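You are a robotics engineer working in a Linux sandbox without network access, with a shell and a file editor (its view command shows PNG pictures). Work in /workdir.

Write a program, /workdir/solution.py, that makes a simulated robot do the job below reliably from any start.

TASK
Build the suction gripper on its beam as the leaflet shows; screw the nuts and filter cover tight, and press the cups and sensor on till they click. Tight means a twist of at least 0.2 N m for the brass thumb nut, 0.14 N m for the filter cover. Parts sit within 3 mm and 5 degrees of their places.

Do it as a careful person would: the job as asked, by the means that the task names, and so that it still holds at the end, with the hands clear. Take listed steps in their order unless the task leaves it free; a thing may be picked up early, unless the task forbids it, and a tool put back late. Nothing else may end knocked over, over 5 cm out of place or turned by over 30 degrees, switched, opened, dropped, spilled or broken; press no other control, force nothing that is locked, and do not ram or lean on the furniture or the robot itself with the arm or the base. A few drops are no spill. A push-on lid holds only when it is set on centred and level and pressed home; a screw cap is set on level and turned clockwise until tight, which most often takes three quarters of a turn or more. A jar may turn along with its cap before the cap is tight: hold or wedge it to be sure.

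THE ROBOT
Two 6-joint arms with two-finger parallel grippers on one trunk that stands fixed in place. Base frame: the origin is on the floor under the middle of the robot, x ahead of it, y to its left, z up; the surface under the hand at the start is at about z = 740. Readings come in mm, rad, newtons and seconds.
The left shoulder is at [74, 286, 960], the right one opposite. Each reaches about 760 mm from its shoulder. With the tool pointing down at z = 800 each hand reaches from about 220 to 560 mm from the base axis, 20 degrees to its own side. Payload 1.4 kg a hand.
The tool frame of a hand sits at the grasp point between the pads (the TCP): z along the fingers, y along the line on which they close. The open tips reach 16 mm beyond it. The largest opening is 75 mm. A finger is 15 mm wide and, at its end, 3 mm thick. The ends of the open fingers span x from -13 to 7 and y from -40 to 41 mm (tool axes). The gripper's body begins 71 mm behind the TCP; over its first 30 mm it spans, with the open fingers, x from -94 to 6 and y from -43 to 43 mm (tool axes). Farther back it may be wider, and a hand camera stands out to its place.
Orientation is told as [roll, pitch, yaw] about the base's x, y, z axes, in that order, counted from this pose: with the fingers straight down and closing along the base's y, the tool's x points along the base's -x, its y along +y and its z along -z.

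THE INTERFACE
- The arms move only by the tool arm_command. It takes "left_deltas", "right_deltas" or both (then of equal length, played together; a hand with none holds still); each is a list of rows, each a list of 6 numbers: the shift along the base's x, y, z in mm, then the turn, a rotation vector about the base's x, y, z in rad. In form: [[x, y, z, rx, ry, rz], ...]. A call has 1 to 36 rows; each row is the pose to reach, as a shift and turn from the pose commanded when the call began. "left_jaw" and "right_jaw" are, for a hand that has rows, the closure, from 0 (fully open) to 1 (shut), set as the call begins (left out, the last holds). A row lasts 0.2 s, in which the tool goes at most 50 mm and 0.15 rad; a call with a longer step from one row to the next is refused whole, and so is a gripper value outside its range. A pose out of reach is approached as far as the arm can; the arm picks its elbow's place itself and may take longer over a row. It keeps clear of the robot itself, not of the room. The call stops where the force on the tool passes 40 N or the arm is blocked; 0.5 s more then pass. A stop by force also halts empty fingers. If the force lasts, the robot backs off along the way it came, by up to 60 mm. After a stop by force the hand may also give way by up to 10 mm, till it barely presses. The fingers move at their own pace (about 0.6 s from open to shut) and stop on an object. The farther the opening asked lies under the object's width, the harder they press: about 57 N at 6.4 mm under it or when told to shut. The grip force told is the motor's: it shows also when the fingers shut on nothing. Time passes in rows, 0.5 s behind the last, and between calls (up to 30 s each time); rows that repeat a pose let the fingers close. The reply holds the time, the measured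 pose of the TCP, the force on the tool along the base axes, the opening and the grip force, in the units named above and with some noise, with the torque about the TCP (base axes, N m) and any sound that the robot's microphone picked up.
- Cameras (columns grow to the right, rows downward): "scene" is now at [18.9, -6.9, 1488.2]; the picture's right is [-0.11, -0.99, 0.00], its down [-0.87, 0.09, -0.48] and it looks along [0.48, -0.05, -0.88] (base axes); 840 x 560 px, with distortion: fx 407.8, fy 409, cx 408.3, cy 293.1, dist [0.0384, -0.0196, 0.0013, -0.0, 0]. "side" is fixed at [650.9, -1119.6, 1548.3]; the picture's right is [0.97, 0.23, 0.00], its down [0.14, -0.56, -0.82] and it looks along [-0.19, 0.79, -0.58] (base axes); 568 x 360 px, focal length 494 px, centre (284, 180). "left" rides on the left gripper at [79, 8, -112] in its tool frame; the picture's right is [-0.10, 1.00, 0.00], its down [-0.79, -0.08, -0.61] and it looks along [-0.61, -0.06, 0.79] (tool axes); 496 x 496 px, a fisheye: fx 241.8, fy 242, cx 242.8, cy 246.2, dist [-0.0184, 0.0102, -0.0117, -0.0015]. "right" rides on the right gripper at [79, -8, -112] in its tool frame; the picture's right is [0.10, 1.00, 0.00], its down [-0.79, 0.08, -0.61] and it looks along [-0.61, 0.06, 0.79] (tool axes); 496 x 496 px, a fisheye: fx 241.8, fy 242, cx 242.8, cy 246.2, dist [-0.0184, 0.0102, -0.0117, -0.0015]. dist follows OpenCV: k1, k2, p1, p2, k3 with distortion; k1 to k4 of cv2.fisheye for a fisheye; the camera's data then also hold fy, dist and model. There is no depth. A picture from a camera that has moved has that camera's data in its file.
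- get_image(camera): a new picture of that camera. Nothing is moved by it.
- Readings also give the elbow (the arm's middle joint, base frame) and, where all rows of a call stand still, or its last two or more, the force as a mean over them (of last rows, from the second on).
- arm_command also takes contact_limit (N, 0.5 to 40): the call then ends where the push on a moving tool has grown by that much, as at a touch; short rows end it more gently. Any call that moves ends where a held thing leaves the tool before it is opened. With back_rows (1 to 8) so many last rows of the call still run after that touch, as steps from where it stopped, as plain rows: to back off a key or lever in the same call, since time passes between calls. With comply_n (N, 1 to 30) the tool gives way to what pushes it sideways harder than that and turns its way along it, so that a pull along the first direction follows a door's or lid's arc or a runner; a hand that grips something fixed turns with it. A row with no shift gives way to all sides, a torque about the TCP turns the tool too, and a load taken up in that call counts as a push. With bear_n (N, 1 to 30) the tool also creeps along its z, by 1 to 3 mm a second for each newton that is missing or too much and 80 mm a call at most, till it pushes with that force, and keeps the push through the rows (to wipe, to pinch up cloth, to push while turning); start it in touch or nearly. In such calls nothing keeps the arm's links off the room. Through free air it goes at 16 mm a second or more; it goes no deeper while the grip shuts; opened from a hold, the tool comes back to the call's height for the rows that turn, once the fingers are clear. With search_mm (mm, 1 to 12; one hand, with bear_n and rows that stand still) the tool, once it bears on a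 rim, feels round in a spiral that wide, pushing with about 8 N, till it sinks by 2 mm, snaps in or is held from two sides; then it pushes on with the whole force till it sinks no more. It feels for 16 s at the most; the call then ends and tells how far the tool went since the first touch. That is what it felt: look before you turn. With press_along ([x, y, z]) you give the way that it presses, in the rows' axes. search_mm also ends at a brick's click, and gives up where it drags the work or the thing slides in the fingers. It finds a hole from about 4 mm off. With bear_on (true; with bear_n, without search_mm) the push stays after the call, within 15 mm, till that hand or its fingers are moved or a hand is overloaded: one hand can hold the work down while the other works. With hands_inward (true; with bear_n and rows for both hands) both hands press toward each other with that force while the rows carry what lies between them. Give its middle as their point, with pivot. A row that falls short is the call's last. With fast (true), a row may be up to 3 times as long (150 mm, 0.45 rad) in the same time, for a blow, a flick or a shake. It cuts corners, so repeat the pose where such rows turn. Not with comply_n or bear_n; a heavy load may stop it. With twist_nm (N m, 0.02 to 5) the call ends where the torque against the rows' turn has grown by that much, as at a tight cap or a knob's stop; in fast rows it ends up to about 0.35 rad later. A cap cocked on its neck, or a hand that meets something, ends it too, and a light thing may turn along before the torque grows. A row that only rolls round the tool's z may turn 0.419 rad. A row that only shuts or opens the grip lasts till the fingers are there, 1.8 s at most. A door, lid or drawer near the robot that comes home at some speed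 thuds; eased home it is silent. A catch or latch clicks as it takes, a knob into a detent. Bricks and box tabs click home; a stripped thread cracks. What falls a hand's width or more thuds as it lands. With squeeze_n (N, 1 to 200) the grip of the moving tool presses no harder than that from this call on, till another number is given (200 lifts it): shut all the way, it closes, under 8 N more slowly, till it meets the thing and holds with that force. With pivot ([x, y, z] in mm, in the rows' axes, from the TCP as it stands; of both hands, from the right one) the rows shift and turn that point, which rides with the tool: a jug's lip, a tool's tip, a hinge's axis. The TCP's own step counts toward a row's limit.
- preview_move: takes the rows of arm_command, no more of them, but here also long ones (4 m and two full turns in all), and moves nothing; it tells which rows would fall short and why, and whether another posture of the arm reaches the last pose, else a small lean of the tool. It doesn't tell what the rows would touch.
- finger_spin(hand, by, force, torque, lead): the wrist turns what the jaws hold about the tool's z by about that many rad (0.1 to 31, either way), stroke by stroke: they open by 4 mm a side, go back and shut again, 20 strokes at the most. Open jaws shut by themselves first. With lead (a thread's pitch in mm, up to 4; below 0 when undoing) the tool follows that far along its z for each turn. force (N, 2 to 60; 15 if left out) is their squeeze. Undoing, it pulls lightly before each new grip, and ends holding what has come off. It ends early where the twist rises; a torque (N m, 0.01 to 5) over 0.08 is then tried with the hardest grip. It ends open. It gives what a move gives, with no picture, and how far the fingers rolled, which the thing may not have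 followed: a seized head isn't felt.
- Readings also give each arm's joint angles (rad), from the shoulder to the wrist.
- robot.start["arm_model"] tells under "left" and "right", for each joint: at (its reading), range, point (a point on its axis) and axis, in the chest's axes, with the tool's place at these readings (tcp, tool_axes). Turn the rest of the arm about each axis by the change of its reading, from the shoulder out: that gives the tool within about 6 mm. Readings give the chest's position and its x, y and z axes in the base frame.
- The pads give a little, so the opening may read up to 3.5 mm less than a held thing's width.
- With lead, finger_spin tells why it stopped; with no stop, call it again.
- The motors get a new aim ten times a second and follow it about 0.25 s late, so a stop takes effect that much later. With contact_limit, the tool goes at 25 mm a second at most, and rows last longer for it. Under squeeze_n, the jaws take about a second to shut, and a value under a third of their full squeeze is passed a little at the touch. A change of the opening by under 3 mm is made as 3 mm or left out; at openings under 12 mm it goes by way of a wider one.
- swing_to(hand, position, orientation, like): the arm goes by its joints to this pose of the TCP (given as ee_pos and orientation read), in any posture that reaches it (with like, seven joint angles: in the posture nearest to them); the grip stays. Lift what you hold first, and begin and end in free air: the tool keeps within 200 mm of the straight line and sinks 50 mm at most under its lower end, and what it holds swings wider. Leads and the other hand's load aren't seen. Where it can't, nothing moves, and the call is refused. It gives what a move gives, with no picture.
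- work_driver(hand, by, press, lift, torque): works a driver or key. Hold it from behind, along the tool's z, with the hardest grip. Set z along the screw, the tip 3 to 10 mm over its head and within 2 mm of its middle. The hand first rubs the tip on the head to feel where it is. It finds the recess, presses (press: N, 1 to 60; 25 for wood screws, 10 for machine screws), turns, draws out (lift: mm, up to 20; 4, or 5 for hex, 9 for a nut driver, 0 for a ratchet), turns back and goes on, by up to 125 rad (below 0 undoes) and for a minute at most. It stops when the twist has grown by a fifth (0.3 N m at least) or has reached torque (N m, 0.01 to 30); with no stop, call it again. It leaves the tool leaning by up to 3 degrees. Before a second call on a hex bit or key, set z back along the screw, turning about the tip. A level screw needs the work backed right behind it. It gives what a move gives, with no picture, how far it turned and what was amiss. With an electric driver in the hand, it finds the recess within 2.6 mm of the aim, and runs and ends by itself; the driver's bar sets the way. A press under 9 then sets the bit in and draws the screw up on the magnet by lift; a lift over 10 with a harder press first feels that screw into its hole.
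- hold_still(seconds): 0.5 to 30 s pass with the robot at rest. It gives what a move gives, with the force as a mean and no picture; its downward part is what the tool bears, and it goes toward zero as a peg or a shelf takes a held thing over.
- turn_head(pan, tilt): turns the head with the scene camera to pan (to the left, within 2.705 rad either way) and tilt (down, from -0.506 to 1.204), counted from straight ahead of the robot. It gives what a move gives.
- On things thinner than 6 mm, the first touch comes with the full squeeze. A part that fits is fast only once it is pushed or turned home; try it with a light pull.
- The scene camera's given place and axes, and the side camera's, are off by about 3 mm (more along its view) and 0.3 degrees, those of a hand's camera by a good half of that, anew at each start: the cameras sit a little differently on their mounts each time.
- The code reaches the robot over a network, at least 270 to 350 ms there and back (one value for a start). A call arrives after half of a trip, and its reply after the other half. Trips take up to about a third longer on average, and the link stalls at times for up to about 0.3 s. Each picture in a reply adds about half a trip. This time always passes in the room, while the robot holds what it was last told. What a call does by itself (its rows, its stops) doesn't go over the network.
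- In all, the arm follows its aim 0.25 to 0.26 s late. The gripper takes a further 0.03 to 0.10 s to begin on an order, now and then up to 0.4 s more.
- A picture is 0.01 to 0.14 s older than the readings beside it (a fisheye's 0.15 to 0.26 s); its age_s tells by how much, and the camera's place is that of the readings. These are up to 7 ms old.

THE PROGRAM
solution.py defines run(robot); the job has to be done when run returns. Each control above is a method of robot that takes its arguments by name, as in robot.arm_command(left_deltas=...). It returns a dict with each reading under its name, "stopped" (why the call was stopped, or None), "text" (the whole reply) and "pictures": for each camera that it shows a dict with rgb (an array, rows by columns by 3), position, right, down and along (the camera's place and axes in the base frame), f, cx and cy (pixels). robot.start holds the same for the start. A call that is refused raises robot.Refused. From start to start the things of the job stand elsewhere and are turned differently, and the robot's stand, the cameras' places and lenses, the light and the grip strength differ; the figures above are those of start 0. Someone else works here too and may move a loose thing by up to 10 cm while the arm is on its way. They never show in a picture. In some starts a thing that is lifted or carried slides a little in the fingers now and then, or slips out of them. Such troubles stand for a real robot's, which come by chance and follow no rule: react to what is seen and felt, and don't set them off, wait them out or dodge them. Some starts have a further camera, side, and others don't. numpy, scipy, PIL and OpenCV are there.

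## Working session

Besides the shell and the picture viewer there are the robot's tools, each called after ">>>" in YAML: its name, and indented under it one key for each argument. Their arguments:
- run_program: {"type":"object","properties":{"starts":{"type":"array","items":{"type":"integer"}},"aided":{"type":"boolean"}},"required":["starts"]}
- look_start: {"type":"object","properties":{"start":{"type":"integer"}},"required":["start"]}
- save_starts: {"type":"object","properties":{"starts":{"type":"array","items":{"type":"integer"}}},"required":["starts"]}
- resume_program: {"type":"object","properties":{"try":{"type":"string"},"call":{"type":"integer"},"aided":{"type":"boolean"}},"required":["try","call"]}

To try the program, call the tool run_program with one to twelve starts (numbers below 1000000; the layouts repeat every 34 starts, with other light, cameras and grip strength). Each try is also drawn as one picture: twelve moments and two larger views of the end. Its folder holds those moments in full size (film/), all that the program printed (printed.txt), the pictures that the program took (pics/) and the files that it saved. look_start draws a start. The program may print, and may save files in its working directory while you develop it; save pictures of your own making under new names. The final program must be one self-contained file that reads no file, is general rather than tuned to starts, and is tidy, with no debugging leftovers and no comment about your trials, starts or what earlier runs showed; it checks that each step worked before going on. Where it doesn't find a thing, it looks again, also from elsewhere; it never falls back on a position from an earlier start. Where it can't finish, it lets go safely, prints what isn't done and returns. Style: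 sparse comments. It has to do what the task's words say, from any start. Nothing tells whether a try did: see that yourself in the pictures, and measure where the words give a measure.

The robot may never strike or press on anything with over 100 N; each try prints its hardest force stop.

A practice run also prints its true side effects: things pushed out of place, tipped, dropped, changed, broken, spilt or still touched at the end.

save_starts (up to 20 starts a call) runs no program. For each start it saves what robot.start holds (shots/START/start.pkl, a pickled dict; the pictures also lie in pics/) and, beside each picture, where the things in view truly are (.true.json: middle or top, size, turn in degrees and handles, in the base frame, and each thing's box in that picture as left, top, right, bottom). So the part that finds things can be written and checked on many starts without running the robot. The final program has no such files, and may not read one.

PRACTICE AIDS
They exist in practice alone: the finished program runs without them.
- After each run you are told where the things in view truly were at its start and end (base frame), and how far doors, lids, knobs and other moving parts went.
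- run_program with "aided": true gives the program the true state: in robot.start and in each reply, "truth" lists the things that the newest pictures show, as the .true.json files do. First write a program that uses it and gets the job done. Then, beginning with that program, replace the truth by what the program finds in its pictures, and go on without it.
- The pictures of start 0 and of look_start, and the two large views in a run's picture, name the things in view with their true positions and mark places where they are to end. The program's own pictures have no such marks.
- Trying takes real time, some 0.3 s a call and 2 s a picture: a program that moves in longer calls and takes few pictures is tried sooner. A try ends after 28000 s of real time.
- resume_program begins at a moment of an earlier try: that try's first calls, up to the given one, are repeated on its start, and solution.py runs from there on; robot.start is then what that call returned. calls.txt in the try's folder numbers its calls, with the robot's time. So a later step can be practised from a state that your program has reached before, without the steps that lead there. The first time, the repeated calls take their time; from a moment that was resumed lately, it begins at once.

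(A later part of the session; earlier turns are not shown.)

```bash
cd /workdir; cat exp/common.py dev/hook.py build.py dev/refine.py dev/sv.py dev/mock.py
```

```text
NAMES={'blue cross arm':'cross arm','white filter element':'filter','brass thumb nut':'nut','red suction cup':'cup'}
GRIP=np.array([1.,0,8])
class J: pass
def setup(robot,hands=('right','left')):
    j=J();j.robot=robot;j.arms={h:Arm(robot,h) for h in SIDE}
    sc,j.beam=find_beam(View(robot.start['pictures']['scene']))
    for a in j.arms.values(): s,a.seat=a.seat_camera(View(robot.start['pictures'][a.name]))
    j.parts=[]
    for t in robot.start['truth']:
        b=Body(SHAPES[NAMES[t['name']]],pose(rz(rad(t['yaw'])),[*t['centre'][:2],t['foot_top_z'][0]]));b.kind=NAMES[t['name']];j.parts.append(b)
    j.arms['left'].glide(tool_pose((270,330,980),0,0.1));bx,by=j.beam.p[:2]
    for h in hands:
        a=j.arms[h];g=-SIDE[h]
        for p,hd,ln in(((bx-120,g*200,960),0,10),((bx-40,by+g*170,880),-g*.9,25),((bx-30,by+g*170,880),g*.6,25),((bx,by+g*60,880),-g*.5,38)):
            a.glide(tool_pose(p,hd,rad(ln)));look(j,a,'cal')
        park(a)
    return j
def park(a): a.glide(raised(a.tool,max(0,900-a.tool[2,3])),tool_pose((270,-SIDE[a.name]*330,980),0,0.1))
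def look(j,a,tag,held=None):
    if held: held[0].T=a.tool@held[1]
    v=a.picture();C=v.C;s=a.calibrate(v,[j.beam],j.parts);note(tag,a.name,s,deg(gap(C@inv(a.mount),v.C@inv(a.mount))))
    if held: held[0].T=a.tool@held[1]
    return v
def rest(j,b): return [j.beam]+[p for p in j.parts if p is not b]
def refit(j,v,b,spread,reaches=(8,5,3,2,2),tag='fit'):
    f=v.fit([b],rest(j,b),spread,reaches);b.T=f.D@b.T
    sd=np.sqrt(np.diag(np.linalg.inv(f.info+np.diag(np.array(spread,float)**-2))))
    note('  ',tag,b.kind,f.score,int(f.count),deg(f.x),'sd',deg(sd),'at',b.p);snap(tag,v,[b,j.beam],j.parts);return f
def nearest(j,kind,xy): return min((p for p in j.parts if p.kind==kind),key=lambda p:norm(p.p[:2]-xy))
def az(a,p): return np.arctan2(*(p-shoulder(a.name))[1::-1])
def travel(a,T,z=885,**kw):
    a.glide(*[raised(X,max(0,z-X[2,3])) for X in(a.tool,T)],T,**kw)
def pick(j,a,b,h,lean,width,heading=None,**kw):
    def G():
        hd=heading if heading is not None else az(a,b.p) if b.kind!='cross arm' else az(a,b.p)+wrap(yaw_of(b.T)+np.pi/2-az(a,b.p),np.pi)
        return tool_pose(b.p+UP*h,hd,lean)@pose(None,-GRIP)
    travel(a,raised(G(),45),opening=width+16);v=look(j,a,'over')
    refit(j,v,b,[8,8,1.5,.005,.005,.1 if b.kind in('cross arm','sensor') else 1e-4],(12,8,5,3,2,2),'over')
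    a.glide(raised(G(),12),speed=80);v=look(j,a,'near');refit(j,v,b,[2,2,1.5,.005,.005,.03 if b.kind in('cross arm','sensor') else 1e-4],tag='near')
    a.glide(G(),speed=50);a.settle(G());note('at grasp',deg(gap(G(),a.tool)))
    a.grip(0,rows=6,**kw);note('closed',a.opening,a.reply[a.name+'_grip_force'],deg(gap(G(),a.tool)))
    hold=inv(a.tool)@b.T;hold[1,3]=0
    a.glide(raised(a.tool,40),speed=80);v=look(j,a,'lifted',(b,hold));refit(j,v,b,[2,2,2,.03,.03,.02 if b.kind in('cross arm','sensor') else 1e-4],tag='held')
    note('opening',a.opening)
    return inv(a.tool)@b.T
def aim(j,a,b,hold,seat,lift,parent=None,n=3):
    """seat() gives the part's final pose"""
    rnd=b.kind not in('cross arm','sensor')
    def goal(dz):
        S=seat()
        if rnd: T=pose(rz(az(a,S[:3,3])-yaw_of(inv(hold))),S[:3,3])@inv(hold)
        else: T=min((S@pose(rz(k))@inv(hold) for k in(0,np.pi)),key=lambda T:abs(yaw_of(T)))
        return raised(T,dz)
    travel(a,goal(lift+12))
    for k in range(n):
        v=look(j,a,'aim',(b,hold))
        if parent: refit(j,v,parent,[.7,.7,.3,.003,.003,.02],(4,3,2,2),'parent')
        refit(j,v,b,[1,1,1,.02,.02,1e-4 if rnd else .01],(4,3,2,2),'held');hold=inv(a.tool)@b.T
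        note('off',b.p-seat()[:3,3])
        if k==0: a.glide(goal(lift+3),speed=40)
        a.settle(goal(lift+3),(.4,.4,1.5,.015),hold[:3,3])
    return hold,goal
def state(a,b,hold,seat,tag):
    note(tag,deg(gap(seat(),a.tool@hold))[:5],'F',a.force,a.reply[a.name+'_torque'],'open',a.opening)
def push(a,T,point,force,rows=4,**kw):
    cmds,goal,way=a.commands_for(a.route([T],30));e=a.effort(point,[0,0,-force])
    return a.send([c+e*(k+1)/len(cmds) for k,c in enumerate(cmds)]+[cmds[-1]+e]*rows,**kw)
def save(j):
    pickle.dump((j,TAP[0].n),open(f'ck{TAP[0].n}.pkl','wb'));note('checkpoint')
def load(robot,path):
    j,n=pickle.load(open('/workdir/runs/'+path,'rb'));j.robot=robot;robot.n=n
    for a in j.arms.values():
        a.robot=robot
        if int(path[:3])<=24: a.errors[14]+=1.5
        if not hasattr(a,'lead_doubt'): a.lead_doubt=np.diag(np.r_[[.5]*3,[.002]*3,LEAD_SPREAD*.5,LEAD_SPREAD*.5]**2)
    for p in j.parts: p.shape=SHAPES[p.kind]
    j.beam.shape=BEAM
    for p in j.parts:
        if p.p[2]>770 and int(path[:3])<=24: p.T=raised(p.T,1.5)
    return j
def reading_dir(a,point,d):
    dq=np.linalg.solve(a.jacobian(point),np.r_[d,0,0,0])
    return unit((jacobian(a.name,a.q)@dq)[:3])
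def text(r): note('TEXT',' | '.join(l for l in r['text'].split('\n') if not l.startswith(('chest','head','truth')) )[:1500])
def search(a,b,force=10,mm=4):
    return a.send([a.rest_command()]*3,bear_n=force,search_mm=mm,press_along=reading_dir(a,b.p,-UP).tolist())
def arc(a,T,centre,angle,down=0,speed=1.0,**kw):
    n=int(abs(angle)/(0.2*speed*0.65))+2;t=np.arange(1,n+1)/n;t=t-0.3*np.sin(2*np.pi*t)/(2*np.pi)
    poses=[turned(T,angle*u,centre) for u in t]
    cmds,goal,way=a.commands_for(poses)
    e=[jacobian(a.name,c+a.offset,centre-a.base).T@np.r_[0,0,-down*1e-3,0,0,0]/STIFFNESS for c in cmds]
    cmds=[c+x for c,x in zip(cmds,e)]
    return a.send(cmds+cmds[-1:]*2,**kw),poses[-1]

def dip(a,point,depth,force,rows=4):
    band,sag=a.friction(a.q);J=a.jacobian(point);c=a.q+sag
    c1=c.copy();c1[1]+=band[1]+a.lead_trim[0,1]
    c2=c1+a.effort(point,[0,0,-force])*[0,1,0,0,0,0];c2[1]+=depth/-J[2,1]
    return a.send([c1+(c2-c1)*k/rows for k in range(1,rows+1)]+[c2]*2)
def wiggle(a,point,depth,force,amp,turns=3,per=8,start=.4):
    band,sag=a.friction(a.q);J=a.jacobian(point);c=a.q+sag
    c1=c.copy();c1[1]+=band[1]+a.lead_trim[0,1]
    c2=c1.copy();c2[1]+=depth/-J[2,1]
    c3=c+a.effort(point,[0,0,-force])
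    rows=[c1+(c2-c1)*k/3 for k in(1,2,3)]+[c2+(c3-c2)*k/3 for k in(1,2,3)]
    n=turns*per
    for k in range(n):
        r=amp*(start+(1-start)*k/n);t=2*np.pi*k/per
        rows.append(c3+a.effort(point,[r*np.cos(t),r*np.sin(t),0]))
    return a.send(rows+[c3]*3,fast=True)
def twirl(a,T,point,depth,force,angles,step=.1):
    """j2 dip, then turn about the vertical through the point while pressing"""
    band,sag=a.friction(a.q);J=a.jacobian(point);c=a.q+sag
    c1=c.copy();c1[1]+=band[1]+a.lead_trim[0,1]
    c2=c1.copy();c2[1]+=depth/-J[2,1]
    rows=[c1+(c2-c1)*k/3 for k in(1,2,3,3)]
    A=np.r_[0,angles];path=np.concatenate([np.linspace(u,v,int(abs(v-u)/step)+2)[1:] for u,v in zip(A,A[1:])])
    cmds,goal,way=a.commands_for([turned(T,x,point) for x in path])
    cmds=[c+jacobian(a.name,c+a.offset,point-a.base).T@np.r_[0,0,-force*1e-3,0,0,0]/STIFFNESS for c in cmds]
    return a.send(rows+cmds+cmds[-1:],fast=True)
def stroke(a,T,centre,angle,opening,wait,down=0,step=.13,**kw):
    n=int(abs(angle)/step)+2;t=np.arange(1,n+1)/n;t=t-0.2*np.sin(2*np.pi*t)/(2*np.pi)
    cmds,goal,way=a.commands_for([turned(T,angle*u,centre) for u in t])
    cmds=[c+jacobian(a.name,c+a.offset,centre-a.base).T@np.r_[0,0,-down*1e-3,0,0,0]/STIFFNESS for c in cmds]
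    return a.send([a.rest_command()]*wait+cmds+cmds[-1:]+[goal+a.friction(goal)[1]],opening,fast=True,**kw)

def probe(j,a,b,hold,T0,seat,top,offs=((0,0),(-2,0),(2,0),(-4,0),(4,0),(-1,1.7),(-1,-1.7)),F=3,angles=(.3,0,.35,.15),drop=3):
    R=rz(yaw_of(T0))
    def st(tag): note(tag,((a.tool@hold)[:3,3]-seat()[:3,3])@R,'tilt',np.degrees((a.tool@hold)[:2,2]),'F',a.force@R,a.opening)
    for k,off in enumerate(offs):
        T=shifted(T0,R@[off[0]+.4,off[1],top+1.7])
        if k: a.glide(raised(T,1),speed=60)
        a.settle(T,(.3,.3,.8,.02),hold[:3,3],tries=5);st('hover')
        twirl(a,shifted(T0,R@[off[0],off[1],top]),(a.tool@hold)[:3,3],2,F,list(angles));st(' twirl')
        if (a.tool@hold)[2,3]-seat()[2,3]<top-drop: return st
        a.glide(raised(a.tool,5),speed=30,free=False)
    raise Trouble('not in')
def press(a,p,forces,st,**kw):
    c=a.rest_command()
    for F in forces:
        r=a.send([c+a.effort(p,[0,0,-F])]*4,**kw);st(f'press {F}')
        if r['stopped']: break

# ======== development hook
import pickle,sys,time
np.set_printoptions(precision=2,suppress=True,linewidth=200)
LOG=open('log.txt','a',buffering=1) if os.path.basename(os.getcwd())[:3].isdigit() else sys.stdout
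class Tap:
    def __init__(s,robot,n=0):
        s.r=robot;s.start=robot.start;s.Refused=robot.Refused;s.n=n;s.t=0;s.truth=robot.start.get('truth');s.f=open('calls.pkl','wb')
        pickle.dump(('start',{},dict(robot.start)),s.f)
    def __getattr__(s,name):
        if name.startswith('__'): raise AttributeError(name)
        def call(**kw):
            r=getattr(s.r,name)(**kw);s.n+=1;s.t=r.get('t',s.t);s.truth=r.get('truth',s.truth)
            pickle.dump((name,kw,dict(r)),s.f);s.f.flush()
            extra=[f'{k}={v}' for k,v in r.items() if v is not None and not k.startswith(('left_','right_','chest','head')) and 'joints allow' not in k and k not in('t','text','pictures','truth','stops so far')]
            if extra and name!='get_image': note('   !',*extra)
            return r
        return call
    def __reduce__(s): return (int,())
TAP=[None]
def note(*a):
    t=TAP[0];print(f'{t.n:4d} {t.t:6.1f}' if t else '',*[np.round(x,2) if isinstance(x,(float,np.ndarray)) else x for x in a],file=LOG)
def overlay(view,bodies,others=(),k=2):
    im=cv2.resize((255*np.clip(view.image[:,:,::-1]/255.,0,1)**.9).astype(np.uint8),None,fx=k,fy=k,interpolation=cv2.INTER_CUBIC)
    for b in bodies:
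        P,G,g,w=view.outline(b,list(bodies)+list(others))
        if not len(P): continue
        uv,n=view.lens.across(inv(view.C),P,G);d,q=match(view.image,uv,n,g,2.5)
        for u,a,c in zip(uv,d,q): cv2.circle(im,tuple(np.round(k*(u+.5)-.5).astype(int)),1 if k>2 else 0,(0,255,0) if c>0 and abs(a)<.7 else (0,255,255) if c>0 else (0,0,255),-1)
    return im[::-1,::-1].copy() if view.lens.fisheye else im
def snap(tag,view,bodies=(),others=()):
    os.makedirs('v',exist_ok=True);im=view.image;view.image=np.clip(im,0,400).astype(np.float16)
    pickle.dump((view,[b.T for b in bodies],[b.shape for b in bodies],[Body(b.shape,b.T) for b in others]),open(f'v/{TAP[0].n:04d}_{tag.replace(" ","_")}.pkl','wb'));view.image=im
def deg(x): return np.r_[x[:3],np.degrees(x[3:])]
def guarded(robot):
    import traceback
    try: run(robot)
    except Exception as e:
        traceback.print_exc(file=LOG);print('EXC',repr(e)[:200])
"""build.py            -> dev/prog.py only
   build.py FILE       -> solution.py that loads src + hook + FILE (development only)
   build.py final      -> self-contained solution.py"""
import glob,sys,hashlib
src=''.join(open(f).read() for f in sorted(glob.glob('/workdir/src/*.py')))
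mode=sys.argv[1] if len(sys.argv)>1 else None
full=src+open('/workdir/dev/hook.py').read()+(open(mode).read() if mode not in(None,'final') else '')
open('/workdir/dev/prog.py','w').write(full)
if mode=='final': open('/workdir/solution.py','w').write(src)
elif mode:
    f='/workdir/dev/builds/b%s.py'%hashlib.md5(full.encode()).hexdigest()[:8];open(f,'w').write(full)
    open('/workdir/solution.py','w').write(f'''import importlib.util,sys
spec=importlib.util.spec_from_file_location('prog',{f!r});prog=sys.modules['prog']=importlib.util.module_from_spec(spec);spec.loader.exec_module(prog)
run=prog.guarded
''')
"""joint refinement of shape parameters, body poses and camera poses"""
import sys,glob;sys.path.insert(0,'/workdir/dev')
from prog import *
COLOUR['lens']=(60,25,25)
PAR=dict(
 beam=dict(top=44,bot=14,L=220,W=15,bw=26,bl=236,bh=6,ew=20,e0=221,e1=232,eh=24,s0=15.3,s1=25.3,sy0=80.4,sy1=104.4,sh=28.5,fy=-198,fr=14.3,fz=48,tr=11,tz=54.5,pr=3.3,pz=68,pt=69.5,pr1=2),
 arm=dict(W=11,L=70,z0=9,z1=21,l0=16,l1=21,ny=56,hr=7,hz=23.5,sz=38,nr=2.9,nz=45.5,nt=47,nr1=1.6,hole=3.3),
 nut=dict(cr=6,cz=5,r=12.4,h=14,hole=3.1),
 cup=dict(r0=7,z1=8,z2=11.5,r2=10.3,z3=15.5,r3=7.5,h=22.5,r4=11),
 filter=dict(r=7.9,h=22),
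 cover=dict(r0=15,z1=12,r1=14,z2=34,h=36,r2=12.5),
 sensor=dict(T=10,L=17,H=36,lr=5,ly=8,hr=2.6,hy=10))
FIX={'beam.W'}
def build(kind,p):
    g=type('P',(),p)
    if kind=='beam':
        S=[Box("alu",(-g.W,g.W),(-g.L,g.L),(g.bot,g.top)),Box("jig",(-g.bw,g.bw),(-g.bl,g.bl),(0,g.bh))]
        for s in(-1,1):
            S.append(Box("jig",(-g.ew,g.ew),(s*g.e0,s*g.e1),(g.bh,g.eh)));S+=[Box("jig",(u*g.s0,u*g.s1),(s*g.sy0,s*g.sy1),(g.bh,g.sh)) for u in(-1,1)]
            S.append(Cone("steel",(0,198+10*s),g.top,53.5,2.5))
        S+=[Cone("steel",(0,y),g.top,68.5,3) for y in STUDS]
        S+=lathe("black",[(g.top,g.fr),(g.fz,g.fr),(g.fz,g.tr),(g.tz,g.tr)],(0,g.fy))+lathe("brass",[(g.tz,g.pr),(g.pz,g.pr),(g.pt,g.pr1)],(0,g.fy))
    if kind=='arm':
        S=[Box("blue",(-g.W,g.W),(-g.L,g.L),(g.z0,g.z1)),Cone('black',(0,0),g.z1,g.z1+.05,g.hole)]
        for s in(-1,1):
            xy=(0,s*g.ny);S+=[Box("blue",(-g.W,g.W),(s*g.l0,s*g.l1),(0,g.z0)),Cone("brass",xy,g.z1,g.hz,g.hr),Cone("steel",xy,g.hz,g.sz,5.5)]+lathe("brass",[(g.sz,g.nr),(g.nz,g.nr),(g.nt,g.nr1)],xy)
    if kind=='nut': S=lathe("brass",[(0,g.cr),(g.cz,g.cr),(g.cz,g.r),(g.h,g.r)])+[Cone("black",(0,0),g.h,g.h+.05,g.hole)]
    if kind=='cup': S=lathe("red",[(0,g.r0),(g.z1,g.r0),(g.z2,g.r2),(g.z3,g.r3),(g.h,g.r4)])
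    if kind=='filter': S=lathe("white",[(0,g.r),(g.h,g.r)])
    if kind=='cover': S=lathe("cover",[(0,g.r0),(g.z1,g.r0),(g.z1,g.r1),(g.z2,g.r1),(g.h,g.r2)])
    if kind=='sensor': S=[Box("yellow",(-g.T,g.T),(-g.L,g.L),(0,g.H))]+[Cone('lens',(0,s*g.ly),g.H,g.H+.5,g.lr) for s in(-1,1)]+[Cone('black',(0,s*g.hy),-.05,0,g.hr) for s in(-1,1)]
    return Shape(S)
KIND={'cross arm':'arm'}
def outline_idx(v,body,scene):
    P,G=body.shape.edges(apply(inv(body.T),v.eye));Pw=apply(body.T,P)
    Q,_,g,w=v.outline(body,scene)
    from scipy.spatial import cKDTree
    return (cKDTree(Pw).query(Q)[1] if len(Q) else []),Q,_,g,w
if __name__=='__main__':
    run='026_start0';j,_=pickle.load(open(f'/workdir/runs/{run}/ck19.pkl','rb'))
    views=[];extra={}
    for f in sorted(glob.glob(f'/workdir/runs/{run}/v/*.pkl')):
        v,Ts,sh,o=pickle.load(open(f,'rb'));v.image=v.image.astype(np.float32);v.name=f.split('/')[-1][:-4];views.append(v)
        for k in('cover','sensor'):
            if k in v.name: extra[k]=Ts[0]
    bodies=[j.beam]+j.parts;j.beam.kind='beam'
    for b in j.parts: b.kind=KIND.get(b.kind,b.kind)
    for k,T in extra.items(): b=Body(None,T);b.kind=k;bodies.append(b)
    for b in bodies: b.shape=build(b.kind,PAR[b.kind])
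    sensor=bodies[-1];v=[v for v in views if 'sensor_0' in v.name][0];best=None
    for yaw in np.arange(0,6.28,.2):
        c=Body(sensor.shape,pose(rz(yaw),sensor.p+UP*10)@pose(ry(np.pi/2),(-18,0,0)));f=v.fit([c],[],[10,10,.1,1e-4,1e-4,.2],(12,8,5,3,2,2))
        if best is None or f.score>best[0]: best=f.score,f.D@c.T
    sensor.T=best[1];print('sensor',best[0])
    for b in bodies[1:]:
        vs=sorted([v for v in views if v.shows(b.p+UP*10)],key=lambda v:norm(v.eye-b.p))[:3]
        for v in vs:
            f=v.fit([b],[o for o in bodies if o is not b],[6,6,.01,1e-4,1e-4,.05 if b.kind in('arm','sensor') else 1e-4],(10,6,4,3,2));b.T=f.D@b.T
    names=[(k,n) for k in PAR for n in PAR[k]];P0={k:dict(p) for k,p in PAR.items()}
    NP,NB,NV=len(names),len(bodies),len(views);N=NP+3*NB+6*NV
    xv=np.zeros((NV,6));C0=[v.C for v in views]
    for it,reach in enumerate((4,3,3,2,2,2,2,2)):
        H=np.zeros((N,N));g=np.zeros(N);sc={}
        pert={(k,n):build(k,{**PAR[k],n:PAR[k][n]+1e-4}) for k,n in names}
        for iv,v in enumerate(views):
            W=inv(v.C)
            for ib,b in enumerate(bodies):
                if b.kind!='beam' and norm(b.p-v.eye)>330: continue
                idx,P,G,gg,w=outline_idx(v,b,bodies)
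                if len(P)<8: continue
                uv,n=v.lens.across(W,P,G);d,q=match(v.image,uv,n,gg,reach)
                D=lambda X:((v.project(X)-uv)*n).sum(1)
                cols,Jc=[],[];eye=apply(inv(b.T),v.eye);n0=len(b.shape.edges(eye)[0])
                for ip,(k,nm) in enumerate(names):
                    if k!=b.kind: continue
                    X=pert[k,nm].edges(eye)[0]
                    if len(X)!=n0: continue
                    col=D(apply(b.T,X[idx]))/1e-4;col[abs(col)>20]=0;cols.append(ip);Jc.append(col)
                for i,e in enumerate(np.eye(6)[[0,1,5]]): cols.append(NP+3*ib+i);Jc.append(D(apply(twist(e*1e-5,b.p),P))/1e-5)
                for i,e in enumerate(np.eye(6)): cols.append(NP+3*NB+6*iv+i);Jc.append(D(apply(twist(-e*1e-5,v.eye),P))/1e-5)
                Jc=np.array(Jc).T;ww=q*w/(1+(d/max(.35*reach,.5))**2)**2/1.6**2
                H[np.ix_(cols,cols)]+=(Jc.T*ww)@Jc;g[cols]+=(Jc.T*ww)@d
                s=sc.setdefault(b.kind,[0,0]);s[0]+=w@(q*np.exp(-.5*(d/.7)**2));s[1]+=w.sum()
        sig=np.r_[[.01 if f'{k}.{n}' in FIX else 1.5 for k,n in names],np.tile([5,5,.05],NB),np.tile([1.5]*3+[.005]*3,NV)]
        x0=np.r_[[PAR[k][n]-P0[k][n] for k,n in names],np.zeros(3*NB),xv.ravel()]
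        A=H+np.diag(sig**-2.);dx=np.linalg.solve(A,g-x0/sig**2)*1.2
        for (k,n),u in zip(names,dx): PAR[k][n]+=u
        shapes={k:build(k,PAR[k]) for k in PAR}
        for ib,b in enumerate(bodies): u=dx[NP+3*ib:][:3];b.T=twist(np.r_[u[:2],0,0,0,u[2]],b.p)@b.T;b.shape=shapes[b.kind]
        xv+=dx[NP+3*NB:].reshape(-1,6)
        for v,C,u in zip(views,C0,xv): v.C=twist(u,C[:3,3])@C
        print(it,{k:round(s[0]/s[1],3) for k,s in sc.items()},flush=True)
    sd=np.sqrt(np.diag(np.linalg.inv(A)))
    for k in PAR: print(k,', '.join(f'{n}={PAR[k][n]:.2f}({s:.2f})' for (kk,n),s in zip(names,sd) if kk==k))
    print('view shifts mean',deg(xv.mean(0)),'sd',deg(xv.std(0)))
    pickle.dump((views,bodies,PAR),open('/workdir/tmp/refined.pkl','wb'))
"""sv.py RUN "glob,glob" [k] [cols] [crop around first body, px] : overlays of saved views -> tmp/a.png"""
import sys,glob;sys.path.insert(0,'/workdir/dev')
from prog import *
from show import sheet
k=float(sys.argv[3]) if len(sys.argv)>3 else 2;cols=int(sys.argv[4]) if len(sys.argv)>4 else 3;crop=int(sys.argv[5]) if len(sys.argv)>5 else 0
ims=[]
for f in sorted(sum((glob.glob(f'/workdir/runs/{sys.argv[1]}/v/{g}.pkl') for g in sys.argv[2].split(',')),[])):
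    v,Ts,shapes,others=pickle.load(open(f,'rb'));v.image=v.image.astype(np.float32);B=[Body(s,T) for s,T in zip(shapes,Ts)]
    im=overlay(v,B if len(sys.argv)<7 else [],[o for o in others if all(norm(o.p-b.p)>1e-6 for b in B)],k)
    if crop:
        u=v.project(apply(B[0].T,B[0].shape.centre));u=(v.lens.size-1-u if v.lens.fisheye else u)
        im=cv2.getRectSubPix(im,(int(2*crop*k),int(2*crop*k)),tuple(float(x) for x in k*u))
    cv2.putText(im,f.split('/')[-1][:-4],(5,18),0,.6,(0,255,255),2);ims.append(im)
cv2.imwrite('/workdir/tmp/a.png',sheet(ims,cols))
"""Offline stand-in: perfect tracking up to a dead band, drawn pictures, no contact."""
import sys,os,json,glob,pickle;sys.path.insert(0,'/workdir/dev')
import prog;from prog import *
NAMES={'blue cross arm':'cross arm','white filter element':'filter','brass thumb nut':'nut','red suction cup':'cup'}
def truth(s):
    T={}
    for f in glob.glob(f'/workdir/shots/{s}/pics/*.true.json'):
        for t in json.load(open(f))['things']: T[(t['name'],tuple(t['centre']))]=t
    return list(T.values())
class Mock:
    class Refused(Exception): pass
    def __init__(s,n):
        s.start=pickle.load(open(f'/workdir/shots/{n}/start.pkl','rb'));s.start['truth']=truth(n);s.t=0
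        s.q={h:np.delete(s.start[h+'_joint angles'],2) for h in SIDE};s.aim={h:forward(h,s.q[h]) for h in SIDE};s.open={h:75 for h in SIDE}
        s.bodies=[Body(BEAM,pose(None,[*pickle.load(open('/workdir/tmp/beams.pkl','rb'))[n][:2,3],740]))]+[Body(SHAPES[NAMES[t['name']]],pose(rz(rad(t['yaw'])),[*t['centre'][:2],t['foot_top_z'][0]])) for t in s.start['truth']]
        s.seat={h:Arm(s,h).seat_camera(View(s.start['pictures'][h]))[1] for h in SIDE}
    def reply(s):
        r=dict(t=s.t,stopped=None,text='')
        for h in SIDE: r.update({h+'_joint angles':np.insert(s.q[h],2,0).round(3).tolist(),h+'_opening':s.open[h],h+'_contact_force':[0,0,0],h+'_torque':[0,0,0],h+'_grip_force':0})
        return r
    def arm_command(s,**kw):
        for h in SIDE:
            if h+'_deltas' not in kw: continue
            last=s.aim[h];assert 1<=len(kw[h+'_deltas'])<=36
            for row in kw[h+'_deltas']:
                T=twist(np.array(row),s.aim[h][:3,3])@s.aim[h];g=gap(last,T);last=T;k=3 if kw.get('fast') else 1
                if norm(g[:3])>50*k or norm(g[3:])>.15*k: raise s.Refused('step')
                band,sag=Arm.friction(type('A',(),dict(name=h)),s.q[h]);c=inverse(h,T)-sag
                s.q[h]=s.q[h]+(np.clip(s.q[h],c-band*1.55,c+band*1.55)-s.q[h])*PULSE_GAIN if k==3 else np.clip(s.q[h],c-band,c+band);s.t+=.2
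            s.aim[h]=last
            if h+'_jaw' in kw: s.open[h]=max(75*(1-kw[h+'_jaw']),15)
        s.t+=.8;return s.reply()
    def hold_still(s,seconds): return s.reply()
    def get_image(s,camera):
        p=dict(s.start['pictures'][camera])
        if camera in SIDE:
            C=forward(camera,s.q[camera]+FLEX*gravity(camera,s.q[camera]))@s.seat[camera];L=Lens(p)
            g=np.stack(np.meshgrid(np.arange(496),np.arange(496)),-1).reshape(-1,2)
            if not hasattr(s,'D'): s.D=L.rays(g)
            p['rgb']=cv2.GaussianBlur(cast(s.bodies,C[:3,3],s.D@C[:3,:3].T)[1].reshape(496,496,3),(0,0),.7).astype(np.uint8)
        return dict(pictures={camera:p})
if __name__=='__main__':
    os.makedirs('/workdir/tmp/mock',exist_ok=True);os.chdir('/workdir/tmp/mock');run(Mock(int(sys.argv[1])))
```

```bash
cd /workdir; cat exp/e13.py exp/e12.py exp/e11.py exp/e10.py exp/e9.py exp/e4.py exp/e3.py; ls runs; ls runs/026_start0 runs/026_start0/pics | head -80; ls shots/0
```

```text
exec(open('/workdir/exp/common.py').read())
def run(robot):
    robot=TAP[0]=Tap(robot);j=setup(robot);save(j)
    sv=View(robot.start['pictures']['scene'])
    def add(kind,uv,z):
        b=Body(SHAPES[kind],pose(None,np.r_[sv.on_level(np.array(uv,float),z)[:2],740]));b.kind=kind;j.parts.append(b);return b
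    cover=add('cover',(568,303),765);sensor=add('sensor',(600,326),755)
    spot=lambda y:Body(BEAM,j.beam.T@pose(None,(0,y,50)))
    jobs=[('right',cover,'cover',45),('right',sensor,'sensor',30),('right',nearest(j,'filter',(0,0)),'filter',30),('right',nearest(j,'cross arm',(405,-115)),'arm',50),('right',spot(-198),'seat',25),
          ('left',spot(198),'pins',15),('left',nearest(j,'cup',(402,167)),'cup',25),('left',nearest(j,'cross arm',(340,307)),'arm2',50),('left',nearest(j,'nut',(296,233)),'nut',20)]
    last=None
    for h,b,tag,up in jobs:
        a=j.arms[h]
        if last and last is not a: park(last)
        last=a;n=0
        for dh,ln,back in((0,15,0),(70,25,0),(-70,25,0),(35,45,0),(-35,45,0),(110,20,0),(-110,20,0),(0,-10,0),(0,38,0),(0,50,0)):
            T=tool_pose(b.p+UP*(up+20),az(a,b.p)+rad(dh),rad(ln))
            cam=apply(T,[95,0,-122])
            if a.slack(T)<.08 or a.slack(raised(T,50))<.05 or (cam[0]<195 and cam[2]<910) or cam[2]<825: continue
            try: travel(a,T,z=T[2,3]+40,opening=75)
            except Trouble as e: note(e);continue
            v=look(j,a,tag);snap(f'{tag}_{n}',v,[b if b.shape is not BEAM else j.beam],[j.beam]+j.parts);n+=1
            if n==6: break
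    park(a)
exec(open('/workdir/exp/common.py').read())
def run(robot):
    robot=TAP[0]=Tap(robot);j=load(robot,'024_start0/ck209.pkl')
    a=j.arms['left'];a.glide(raised(a.tool,60),speed=80)
    parent=nearest(j,'cross arm',(493,116))
    for xy,h,sq,side in(((402,167),14,25,1),((359,77),12,200,-1)):
        b=nearest(j,'cup',xy)
        hold=pick(j,a,b,h,rad(20),22,squeeze_n=sq)
        s=side*np.sign(parent.T[0,1])
        seat=lambda:pose(None,apply(parent.T,[0,s*NIPPLE_Y,38]))
        hold,goal=aim(j,a,b,hold,seat,9,parent,n=2)
        st=probe(j,a,b,hold,goal(0),seat,9,drop=2)
        v=look(j,a,'in',(b,hold));snap('in',v,[b,parent],j.parts)
        press(a,(a.tool@hold)[:3,3],(5,8,11,14,17,20,24,28),st)
        v=look(j,a,'pressed',(b,hold));snap('pressed',v,[b,parent],j.parts)
        a.grip(0);st('relaxed');a.grip(40);b.T=seat()
        v=look(j,a,'open');refit(j,v,b,[1,1,3,.02,.02,1e-4],(5,3,2,2),'cup');note('cup height',b.p-seat()[:3,3])
        a.glide(raised(a.tool,50),speed=80,free=False)
    park(a);save(j)
exec(open('/workdir/exp/common.py').read())
def run(robot):
    robot=TAP[0]=Tap(robot);j=load(robot,'022_start0/ck191.pkl')
    a=j.arms['left'];b,hold=j.held
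    seat=lambda:j.beam.T@pose(None,(0,138,BEAM_TOP+12))
    c=seat()[:3,3];h0=az(a,c)
    def G(h,z): return tool_pose(np.r_[c[:2],z],h,rad(15))@pose(None,-GRIP)
    z=c[2]+13
    for k in range(14):
        h=yaw_of(a.tool)
        r=stroke(a,G(h,z),c,h0-rad(60)-h,0,5,squeeze_n=20,twist_nm=.15);note('turned',np.degrees(yaw_of(a.tool)-h),'grip pt',apply(a.tool,GRIP)-c,'F',a.force,a.reply['left_torque'],a.opening,a.reply['left_grip_force'])
        stop=r['stopped'];h=yaw_of(a.tool)
        if stop and k>3: break
        z-=.3
        stroke(a,G(h,z),c,h0+rad(60)-h,38,3);note('back',apply(a.tool,GRIP)-c,a.opening)
    a.grip(38);v=look(j,a,'open');b.T=seat();refit(j,v,b,[.3,.3,3,.002,.002,1e-4],(5,3,2,2),'nut');note('nut height',b.p-c)
    h=yaw_of(a.tool);stroke(a,G(h,z),c,h0+rad(30)-h,38,1)
    save(j)
    a.grip(0,rows=6,squeeze_n=200);T0=a.tool
    for ang in list(range(3,25,3))+[30,36,45]:
        cmds,goal,way=a.commands_for([turned(T0,-rad(ang),c)])
        r=a.send(cmds*4);note(ang,'turned',np.degrees(yaw_of(a.tool)-yaw_of(T0)),'F',a.force,r['left_torque'],'about nut',(np.array(r['left_torque'])+np.cross(a.tool[:3,3]-c,a.force)*1e-3)[2],a.opening)
        if r['stopped']: break
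    a.grip(0);a.grip(38)
exec(open('/workdir/exp/common.py').read())
def run(robot):
    robot=TAP[0]=Tap(robot);j=load(robot,'017_start0/ck100.pkl')
    a=j.arms['left'];b,hold=j.held
    seat=lambda:j.beam.T@pose(None,(0,138,BEAM_TOP+12))
    v=look(j,a,'aim',(b,hold));refit(j,v,b,[1,1,1,.02,.02,1e-4],(4,3,2,2),'held');hold=inv(a.tool)@b.T
    hd=yaw_of(a.tool);R=rz(hd);T0=pose(rz(hd-yaw_of(inv(hold))),seat()[:3,3])@inv(hold)
    def st(tag): note(tag,((a.tool@hold)[:3,3]-seat()[:3,3])@R,'tilt',np.degrees((a.tool@hold)[:2,2]),'F',a.force@R)
    for F in(3,5):
      for off in((-2.5,.4),(-1.5,.4),(-.5,.4),(.5,.4),(-3.5,.4),(-4.5,.4),(-2.5,1.6),(-2.5,-.8),(-2.5,2.6),(-2.5,-1.8)):
        T=shifted(T0,R@[off[0]+.4,off[1],14.7]);a.glide(raised(T,1),speed=60)
        a.settle(T,(.3,.3,.8,.02),hold[:3,3],tries=5);note('== ',F,off);st('hover')
        twirl(a,shifted(T0,R@[off[0],off[1],13]),(a.tool@hold)[:3,3],2,F,[.3,0,.35,.15]);st(' twirl')
        a.glide(raised(a.tool,T[2,3]+6-a.tool[2,3]),speed=30,free=False)
    v=look(j,a,'aim',(b,hold));refit(j,v,b,[2,2,2,.1,.1,1e-4],(6,4,3,2,2),'held')
exec(open('/workdir/exp/common.py').read())
def run(robot):
    robot=TAP[0]=Tap(robot);j=load(robot,'017_start0/ck100.pkl')
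    a=j.arms['left'];b,hold=j.held
    seat=lambda:j.beam.T@pose(None,(0,138,BEAM_TOP+12))
    v=look(j,a,'aim',(b,hold));refit(j,v,b,[1,1,1,.02,.02,1e-4],(4,3,2,2),'held');hold=inv(a.tool)@b.T
    hd=yaw_of(a.tool);R=rz(hd);T0=pose(rz(hd-yaw_of(inv(hold))),seat()[:3,3])@inv(hold)
    def st(tag): note(tag,((a.tool@hold)[:3,3]-seat()[:3,3])@R,'tilt',deg(gap(T0,a.tool))[3:5],'F',a.force@R)
    for off in(-1.8,-2.8,-.8):
        T=shifted(T0,R@[off+.4,.3,14.5]);a.settle(T,(.3,.3,1,.012),hold[:3,3],tries=6);st('hover')
        wiggle(a,(a.tool@hold)[:3,3],2,9,3,turns=2);st('probe')
        if (a.tool@hold)[2,3]-seat()[2,3]<9: break
        a.glide(raised(a.tool,3),speed=30,free=False)
    a.grip(0,rows=4);st('relaxed')
    j.held=(b,hold);save(j)
    c=seat()[:3,3];h0=az(a,c)
    def G(h,z): return tool_pose(np.r_[c[:2],z],h,rad(15))@pose(None,-GRIP)
    for k in range(12):
        z=apply(a.tool,GRIP)[2];h=yaw_of(a.tool)
        r,T=arc(a,G(h,z),c,h0-rad(60)-h,down=3,twist_nm=.3);note('turned',np.degrees(yaw_of(a.tool)-h),'grip pt',apply(a.tool,GRIP)-c,'F',a.force,a.reply['left_torque'],a.opening)
        stop=r['stopped']
        a.grip(0,rows=2);a.grip(38);b.T=raised(seat(),b.p[2]-c[2] if k else 7.5)
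        v=look(j,a,'open');refit(j,v,b,[.3,.3,3,.002,.002,1e-4],(5,3,2,2),'nut');note('nut height',b.p-c)
        if stop: break
        z=b.p[2]+10;h=yaw_of(a.tool)
        r,T=arc(a,G(h,z),c,h0+rad(60)-h);a.grip(0,rows=5);note('regrip',apply(a.tool,GRIP)-c,a.opening)
        if a.opening<20: break
    save(j)
exec(open('/workdir/exp/common.py').read())
def run(robot):
    robot=TAP[0]=Tap(robot);j=load(robot,'012_start0/ck74.pkl')
    a=j.arms['left'];b=nearest(j,'nut',(296,233))
    hold=pick(j,a,b,10,rad(15),25,heading=rad(-75))
    seat=lambda:j.beam.T@pose(None,(0,138,BEAM_TOP+12))
    hold,goal=aim(j,a,b,hold,seat,12.5);state(a,b,hold,seat,'hover')
    j.held=(b,hold);save(j)
    r=search(a,b,6,3);state(a,b,hold,seat,'searched');text(r)
    v=look(j,a,'on',(b,hold));refit(j,v,b,[1,1,2,.02,.02,1e-4],(4,3,2,2),'held');hold=inv(a.tool)@b.T;state(a,b,hold,seat,'seen')
    j.held=(b,hold);save(j)
    c=seat()[:3,3];h0=az(a,c)
    def G(h,z): return tool_pose(np.r_[c[:2],z],h,rad(15))@pose(None,-GRIP)
    for k in range(9):
        z=apply(a.tool,GRIP)[2];h=yaw_of(a.tool);z0=(a.tool@hold)[2,3]
        r,T=arc(a,G(h,z),c,h0-rad(50)-h,down=2,twist_nm=.3);note('turned',np.degrees(yaw_of(a.tool)-h),'grip pt',apply(a.tool,GRIP)-c,'F',a.force,a.reply['left_torque'],a.opening)
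        stop=r['stopped']
        a.grip(36);v=look(j,a,'open');refit(j,v,b,[1,1,3,.02,.02,1e-4],(5,3,2,2),'nut');note('nut height',b.p-c)
        if stop: break
        z=b.p[2]+10;h=yaw_of(a.tool)
        r,T=arc(a,G(h,z),c,h0+rad(50)-h);a.grip(0,rows=5);note('regrip',apply(a.tool,GRIP)-c,a.opening)
        if a.opening<20: break
    save(j)
exec(open('/workdir/exp/common.py').read())
def reading_dir(a,point,d):
    dq=np.linalg.solve(a.jacobian(point),np.r_[d,0,0,0])
    return unit((jacobian(a.name,a.q)@dq)[:3])
def text(r): note('TEXT',' | '.join(l for l in r['text'].split('\n') if not l.startswith(('chest','head','truth')) )[:1500])
def run(robot):
    robot=TAP[0]=Tap(robot);j=load(robot,'012_start0/ck74.pkl')
    a=j.arms['left'];b=nearest(j,'cross arm',(310,76))
    hold=pick(j,a,b,19,rad(20),22)
    seat=lambda:j.beam.T@pose(rz(np.pi/2),(0,46,BEAM_TOP-8))
    hold,goal=aim(j,a,b,hold,seat,STUD_TOP-BEAM_TOP);state(a,b,hold,seat,'hover')
    j.held=(b,hold);save(j)
    text(robot.preview_move(left_deltas=[[0,0,0,0,0,0]]))
    text(robot.preview_move(left_deltas=[[500,0,0,0,0,0]]))
    note('aim',a.aim[:3,3],'read',forward(a.name,a.q)[:3,3])
    r=a.send([a.rest_command()]*3,bear_n=10,search_mm=4,press_along=reading_dir(a,b.p,-UP).tolist());text(r);state(a,b,hold,seat,'searched')
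    note('aim',a.aim[:3,3],'read',forward(a.name,a.q)[:3,3])
    text(robot.preview_move(left_deltas=[[500,0,0,0,0,0]]))
    r=robot.hold_still(seconds=1);a.take(r);state(a,b,hold,seat,'still')
    r=robot.arm_command(left_deltas=[[0,0,0,0,0,0]]*3,left_jaw=.5);a.take(r);text(r);state(a,b,hold,seat,'opened')
    r=robot.arm_command(left_deltas=[[0,0,10*k,0,0,0] for k in range(1,7)]);a.take(r);state(a,b,hold,seat,'up')
    b.T=seat();v=look(j,a,'after');refit(j,v,b,[2,2,3,.03,.03,.05],tag='placed');note('seat err',deg(gap(seat(),b.T)))
002_start1
004_start0
005_start0
006_start0
007_start1
007_start12
007_start3
007_start4
008_start0
008_start1
008_start2
008_start3
009_start0
010_start0
011_start0
012_start0
013_start0
014_start0
015_start0
016_start0
017_start0
018_start0
019_start0
020_start0
021_start0
022_start0
023_start0
024_start0
025_start0
026_start0
runs/026_start0:
calls.pkl
calls.txt
ck19.pkl
film
film.png
log.txt
pics
printed.txt
solution.py
v

runs/026_start0/pics:
000_left.json
000_left.png
000_right.json
000_right.png
000_scene.json
000_scene.png
000_side.json
000_side.png
004_right.json
004_right.png
006_right.json
006_right.png
010_right.json
010_right.png
012_right.json
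012_right.png
016_left.json
016_left.png
019_left.json
019_left.png
022_left.json
022_left.png
024_left.json
024_left.png
029_right.json
029_right.png
032_right.json
032_right.png
035_right.json
035_right.png
037_right.json
037_right.png
040_right.json
040_right.png
042_right.json
042_right.png
045_right.json
045_right.png
048_right.json
048_right.png
051_right.json
051_right.png
053_right.json
053_right.png
056_right.json
056_right.png
058_right.json
058_right.png
061_right.json
061_right.png
063_right.json
063_right.png
066_right.json
066_right.png
068_right.json
068_right.png
071_right.json
071_right.png
074_right.json
074_right.png
076_right.json
076_right.png
079_right.json
079_right.png
081_right.json
081_right.png
084_right.json
pics
start.pkl
```

View /workdir/start0/pics/000_scene.png

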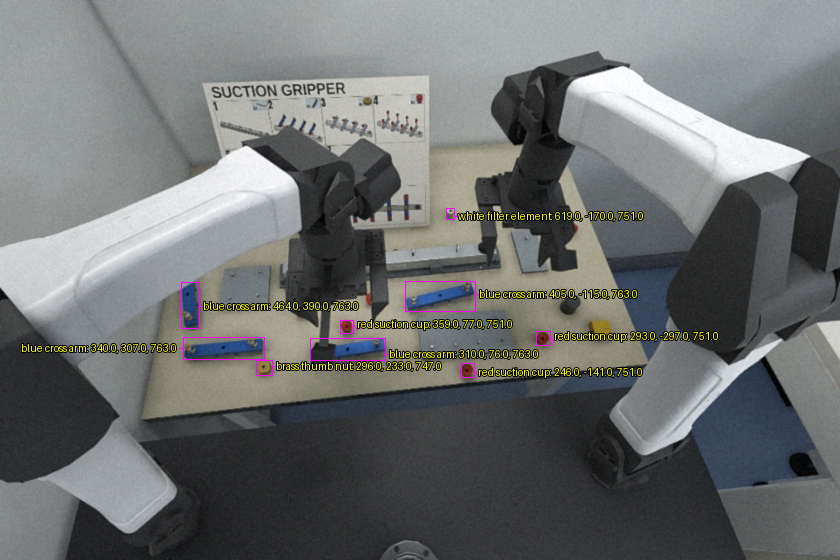

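```bash
cd /workdir; cat runs/026_start0/log.txt | head -90; ls runs/026_start0/v; cat dev/show.py; python3 dev/sv.py 026_start0 "*sensor*,*cover*" 4 4 45 raw
```

```text
   3    6.5 cal right 0.84 [-3.65  3.66  5.    1.05  2.   -5.73]
   5   11.2 cal right 0.76 [ 0.6  -3.3  -2.54  0.2  -0.04  0.44]
   7   16.8 cal right 0.8 [ 0.54  1.92  0.14  0.35 -0.22  0.07]
   9   21.4 cal right 0.78 [-1.44  0.23 -0.74 -0.09  0.11  0.44]
  12   28.9 cal left 0.84 [ 2.89  1.06  7.74  1.97 -1.01  0.08]
  14   33.4 cal left 0.78 [-3.88 -0.28 -1.69  0.08 -0.29 -0.37]
  16   39.0 cal left 0.76 [-1.7  -0.01 -0.12 -0.12 -0.14  0.17]
  18   43.8 cal left 0.77 [ 0.31  1.1  -0.72  0.26 -0.1  -0.09]
  19   48.6 checkpoint
  21   51.7 cover right 0.7 [ 0.8  -0.63  0.14  0.15 -0.01 -0.12]
  23   57.1 cover right 0.72 [-0.33  0.28  0.21  0.14 -0.05 -0.01]
  25   65.2 cover right 0.0 [ 0.  0.  0.  0. -0.  0.]
  27   69.6 cover right 0.0 [ 0.  0.  0. -0. -0.  0.]
  29   76.6 cover right 0.84 [ 2.04 -0.14  0.76  0.13 -0.36 -0.2 ]
  31   81.2 cover right 0.7 [ 0.08  0.05  0.51 -0.   -0.12  0.02]
  33   85.0 sensor right 0.7 [ 0.29  0.69  0.36  0.14 -0.1   0.1 ]
  35   90.4 sensor right 0.74 [-0.4   0.28 -0.12  0.03  0.06  0.03]
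  37   98.4 sensor right 0.0 [ 0.  0.  0.  0. -0.  0.]
  39  102.8 sensor right 0.0 [ 0.  0.  0. -0.  0.  0.]
  41  109.8 sensor right 0.73 [ 1.18  0.25  0.76  0.11 -0.26 -0.03]
  43  115.2 filter right 0.0 [ 0.  0.  0. -0.  0. -0.]
  45  119.6 arm right 0.71 [-1.18 -1.48  0.32 -0.3   0.2  -0.07]
  47  125.0 arm right 0.75 [ 0.59 -0.04 -0.67 -0.01 -0.16  0.04]
  49  133.1 arm right 0.65 [-0.91 -0.46  0.29 -0.15  0.15  0.09]
  51  139.9 arm right 0.55 [ 1.49  0.09  0.63 -0.02 -0.25 -0.1 ]
  53  145.3 arm right 0.59 [ 0.08 -0.49  0.67  0.11 -0.11 -0.08]
  55  151.1 arm right 0.75 [-0.16  0.2  -0.33  0.08  0.04 -0.07]
  57  157.6 seat right 0.78 [-0.05 -0.08 -0.41 -0.    0.01 -0.06]
  59  163.0 seat right 0.7 [-0.11 -0.8  -0.86 -0.12 -0.01  0.03]
  61  171.0 seat right 0.74 [ 0.2   1.53 -0.77  0.15 -0.03  0.17]
  63  177.8 seat right 0.7 [-0.   -0.53 -0.1  -0.02  0.02 -0.09]
  65  183.2 seat right 0.63 [-0.8   1.17 -0.84  0.09  0.2   0.19]
  67  189.1 seat right 0.74 [ 1.8   0.73 -0.25  0.15 -0.4  -0.16]
  70  199.4 pins left 0.75 [-2.23 -0.2  -1.51  0.02  0.25 -0.11]
  72  205.0 pins left 0.58 [-0.78 -0.47 -0.59 -0.07  0.05 -0.03]
  74  213.1 pins left 0.55 [ 0.33  1.17 -0.45  0.18 -0.27  0.13]
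  76  220.1 pins left 0.0 [ 0.  0.  0.  0. -0.  0.]
  78  225.5 pins left 0.54 [-0.19  0.71 -0.3  -0.04  0.12 -0.01]
  80  234.0 pins left 0.62 [ 1.62 -0.26  0.63 -0.05 -0.48 -0.03]
  82  241.0 cup left 0.6 [-0.47 -0.9   0.66 -0.16 -0.06 -0.24]
  84  246.4 cup left 0.5 [-0.46  0.71  0.63  0.01 -0.05  0.07]
  86  254.4 cup left 0.73 [-0.21  1.56 -0.16  0.17  0.06  0.17]
  89  264.9 cup left 0.63 [-0.08 -0.22 -0.17 -0.1   0.01  0.06]
  91  271.9 cup left 0.67 [ 0.42  0.19 -0.17 -0.14  0.02  0.42]
  93  276.1 arm2 left 0.73 [ 1.32 -0.38  1.07 -0.18 -0.25 -0.03]
  95  281.6 arm2 left 0.0 [ 0.  0.  0. -0. -0. -0.]
  97  289.6 arm2 left 0.74 [ 0.22  0.2   0.16 -0.04 -0.01  0.05]
  99  296.4 arm2 left 0.54 [ 1.61 -0.8   1.5  -0.18 -0.38 -0.08]
 101  301.8 arm2 left 0.59 [ 1.41  0.49  1.42 -0.08 -0.27  0.  ]
 103  307.0 arm2 left 0.84 [-0.43 -0.12  0.15 -0.01  0.08 -0.14]
 105  312.0 nut left 0.54 [ 0.82 -0.16  0.6  -0.04 -0.22  0.04]
 107  320.0 nut left 0.62 [ 0.41  0.43  0.17  0.04 -0.06  0.09]
 109  325.8 nut left 0.78 [-0.5  -0.16  0.01 -0.04  0.06 -0.2 ]
0021_cover_0.pkl
0023_cover_1.pkl
0025_cover_2.pkl
0027_cover_3.pkl
0029_cover_4.pkl
0031_cover_5.pkl
0033_sensor_0.pkl
0035_sensor_1.pkl
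0037_sensor_2.pkl
0039_sensor_3.pkl
0041_sensor_4.pkl
0043_filter_0.pkl
0045_arm_0.pkl
0047_arm_1.pkl
0049_arm_2.pkl
0051_arm_3.pkl
0053_arm_4.pkl
0055_arm_5.pkl
0057_seat_0.pkl
0059_seat_1.pkl
0061_seat_2.pkl
0063_seat_3.pkl
0065_seat_4.pkl
0067_seat_5.pkl
0070_pins_0.pkl
0072_pins_1.pkl
0074_pins_2.pkl
0076_pins_3.pkl
0078_pins_4.pkl
0080_pins_5.pkl
0082_cup_0.pkl
0084_cup_1.pkl
0086_cup_2.pkl
0089_cup_3.pkl
0091_cup_4.pkl
0093_arm2_0.pkl
0095_arm2_1.pkl
0097_arm2_2.pkl
0099_arm2_3.pkl
0101_arm2_4.pkl
0103_arm2_5.pkl
0105_nut_0.pkl
0107_nut_1.pkl
0109_nut_2.pkl
import sys,pickle,cv2,numpy as np
def sheet(ims,cols):
    h=max(i.shape[0] for i in ims);w=max(i.shape[1] for i in ims)
    ims=[cv2.copyMakeBorder(i,0,h-i.shape[0],0,w-i.shape[1],0) for i in ims]
    while len(ims)%cols: ims.append(ims[0]*0)
    return np.vstack([np.hstack(ims[i:i+cols]) for i in range(0,len(ims),cols)])
if __name__=='__main__':
    L=pickle.load(open(sys.argv[1]+'/log.pkl','rb'))
    idx=eval(sys.argv[2]); sc=float(sys.argv[3]); cols=int(sys.argv[4])
    crop=eval(sys.argv[5]) if len(sys.argv)>5 else (0,0,9999,9999)
    ims=[]
    for i in idx:
        im=L[i]['pic']['rgb'][:,:,::-1]
        if L[i]['cam'] in('left','right'): im=im[::-1,::-1]
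        im=im[crop[1]:crop[3],crop[0]:crop[2]]
        im=cv2.resize(im,None,fx=sc,fy=sc,interpolation=cv2.INTER_CUBIC)
        cv2.putText(im,f"{i} {L[i]['tag']}",(5,20),0,.6,(0,255,255),2); ims.append(im)
    cv2.imwrite('/workdir/tmp/a.png',sheet(ims,cols))
```

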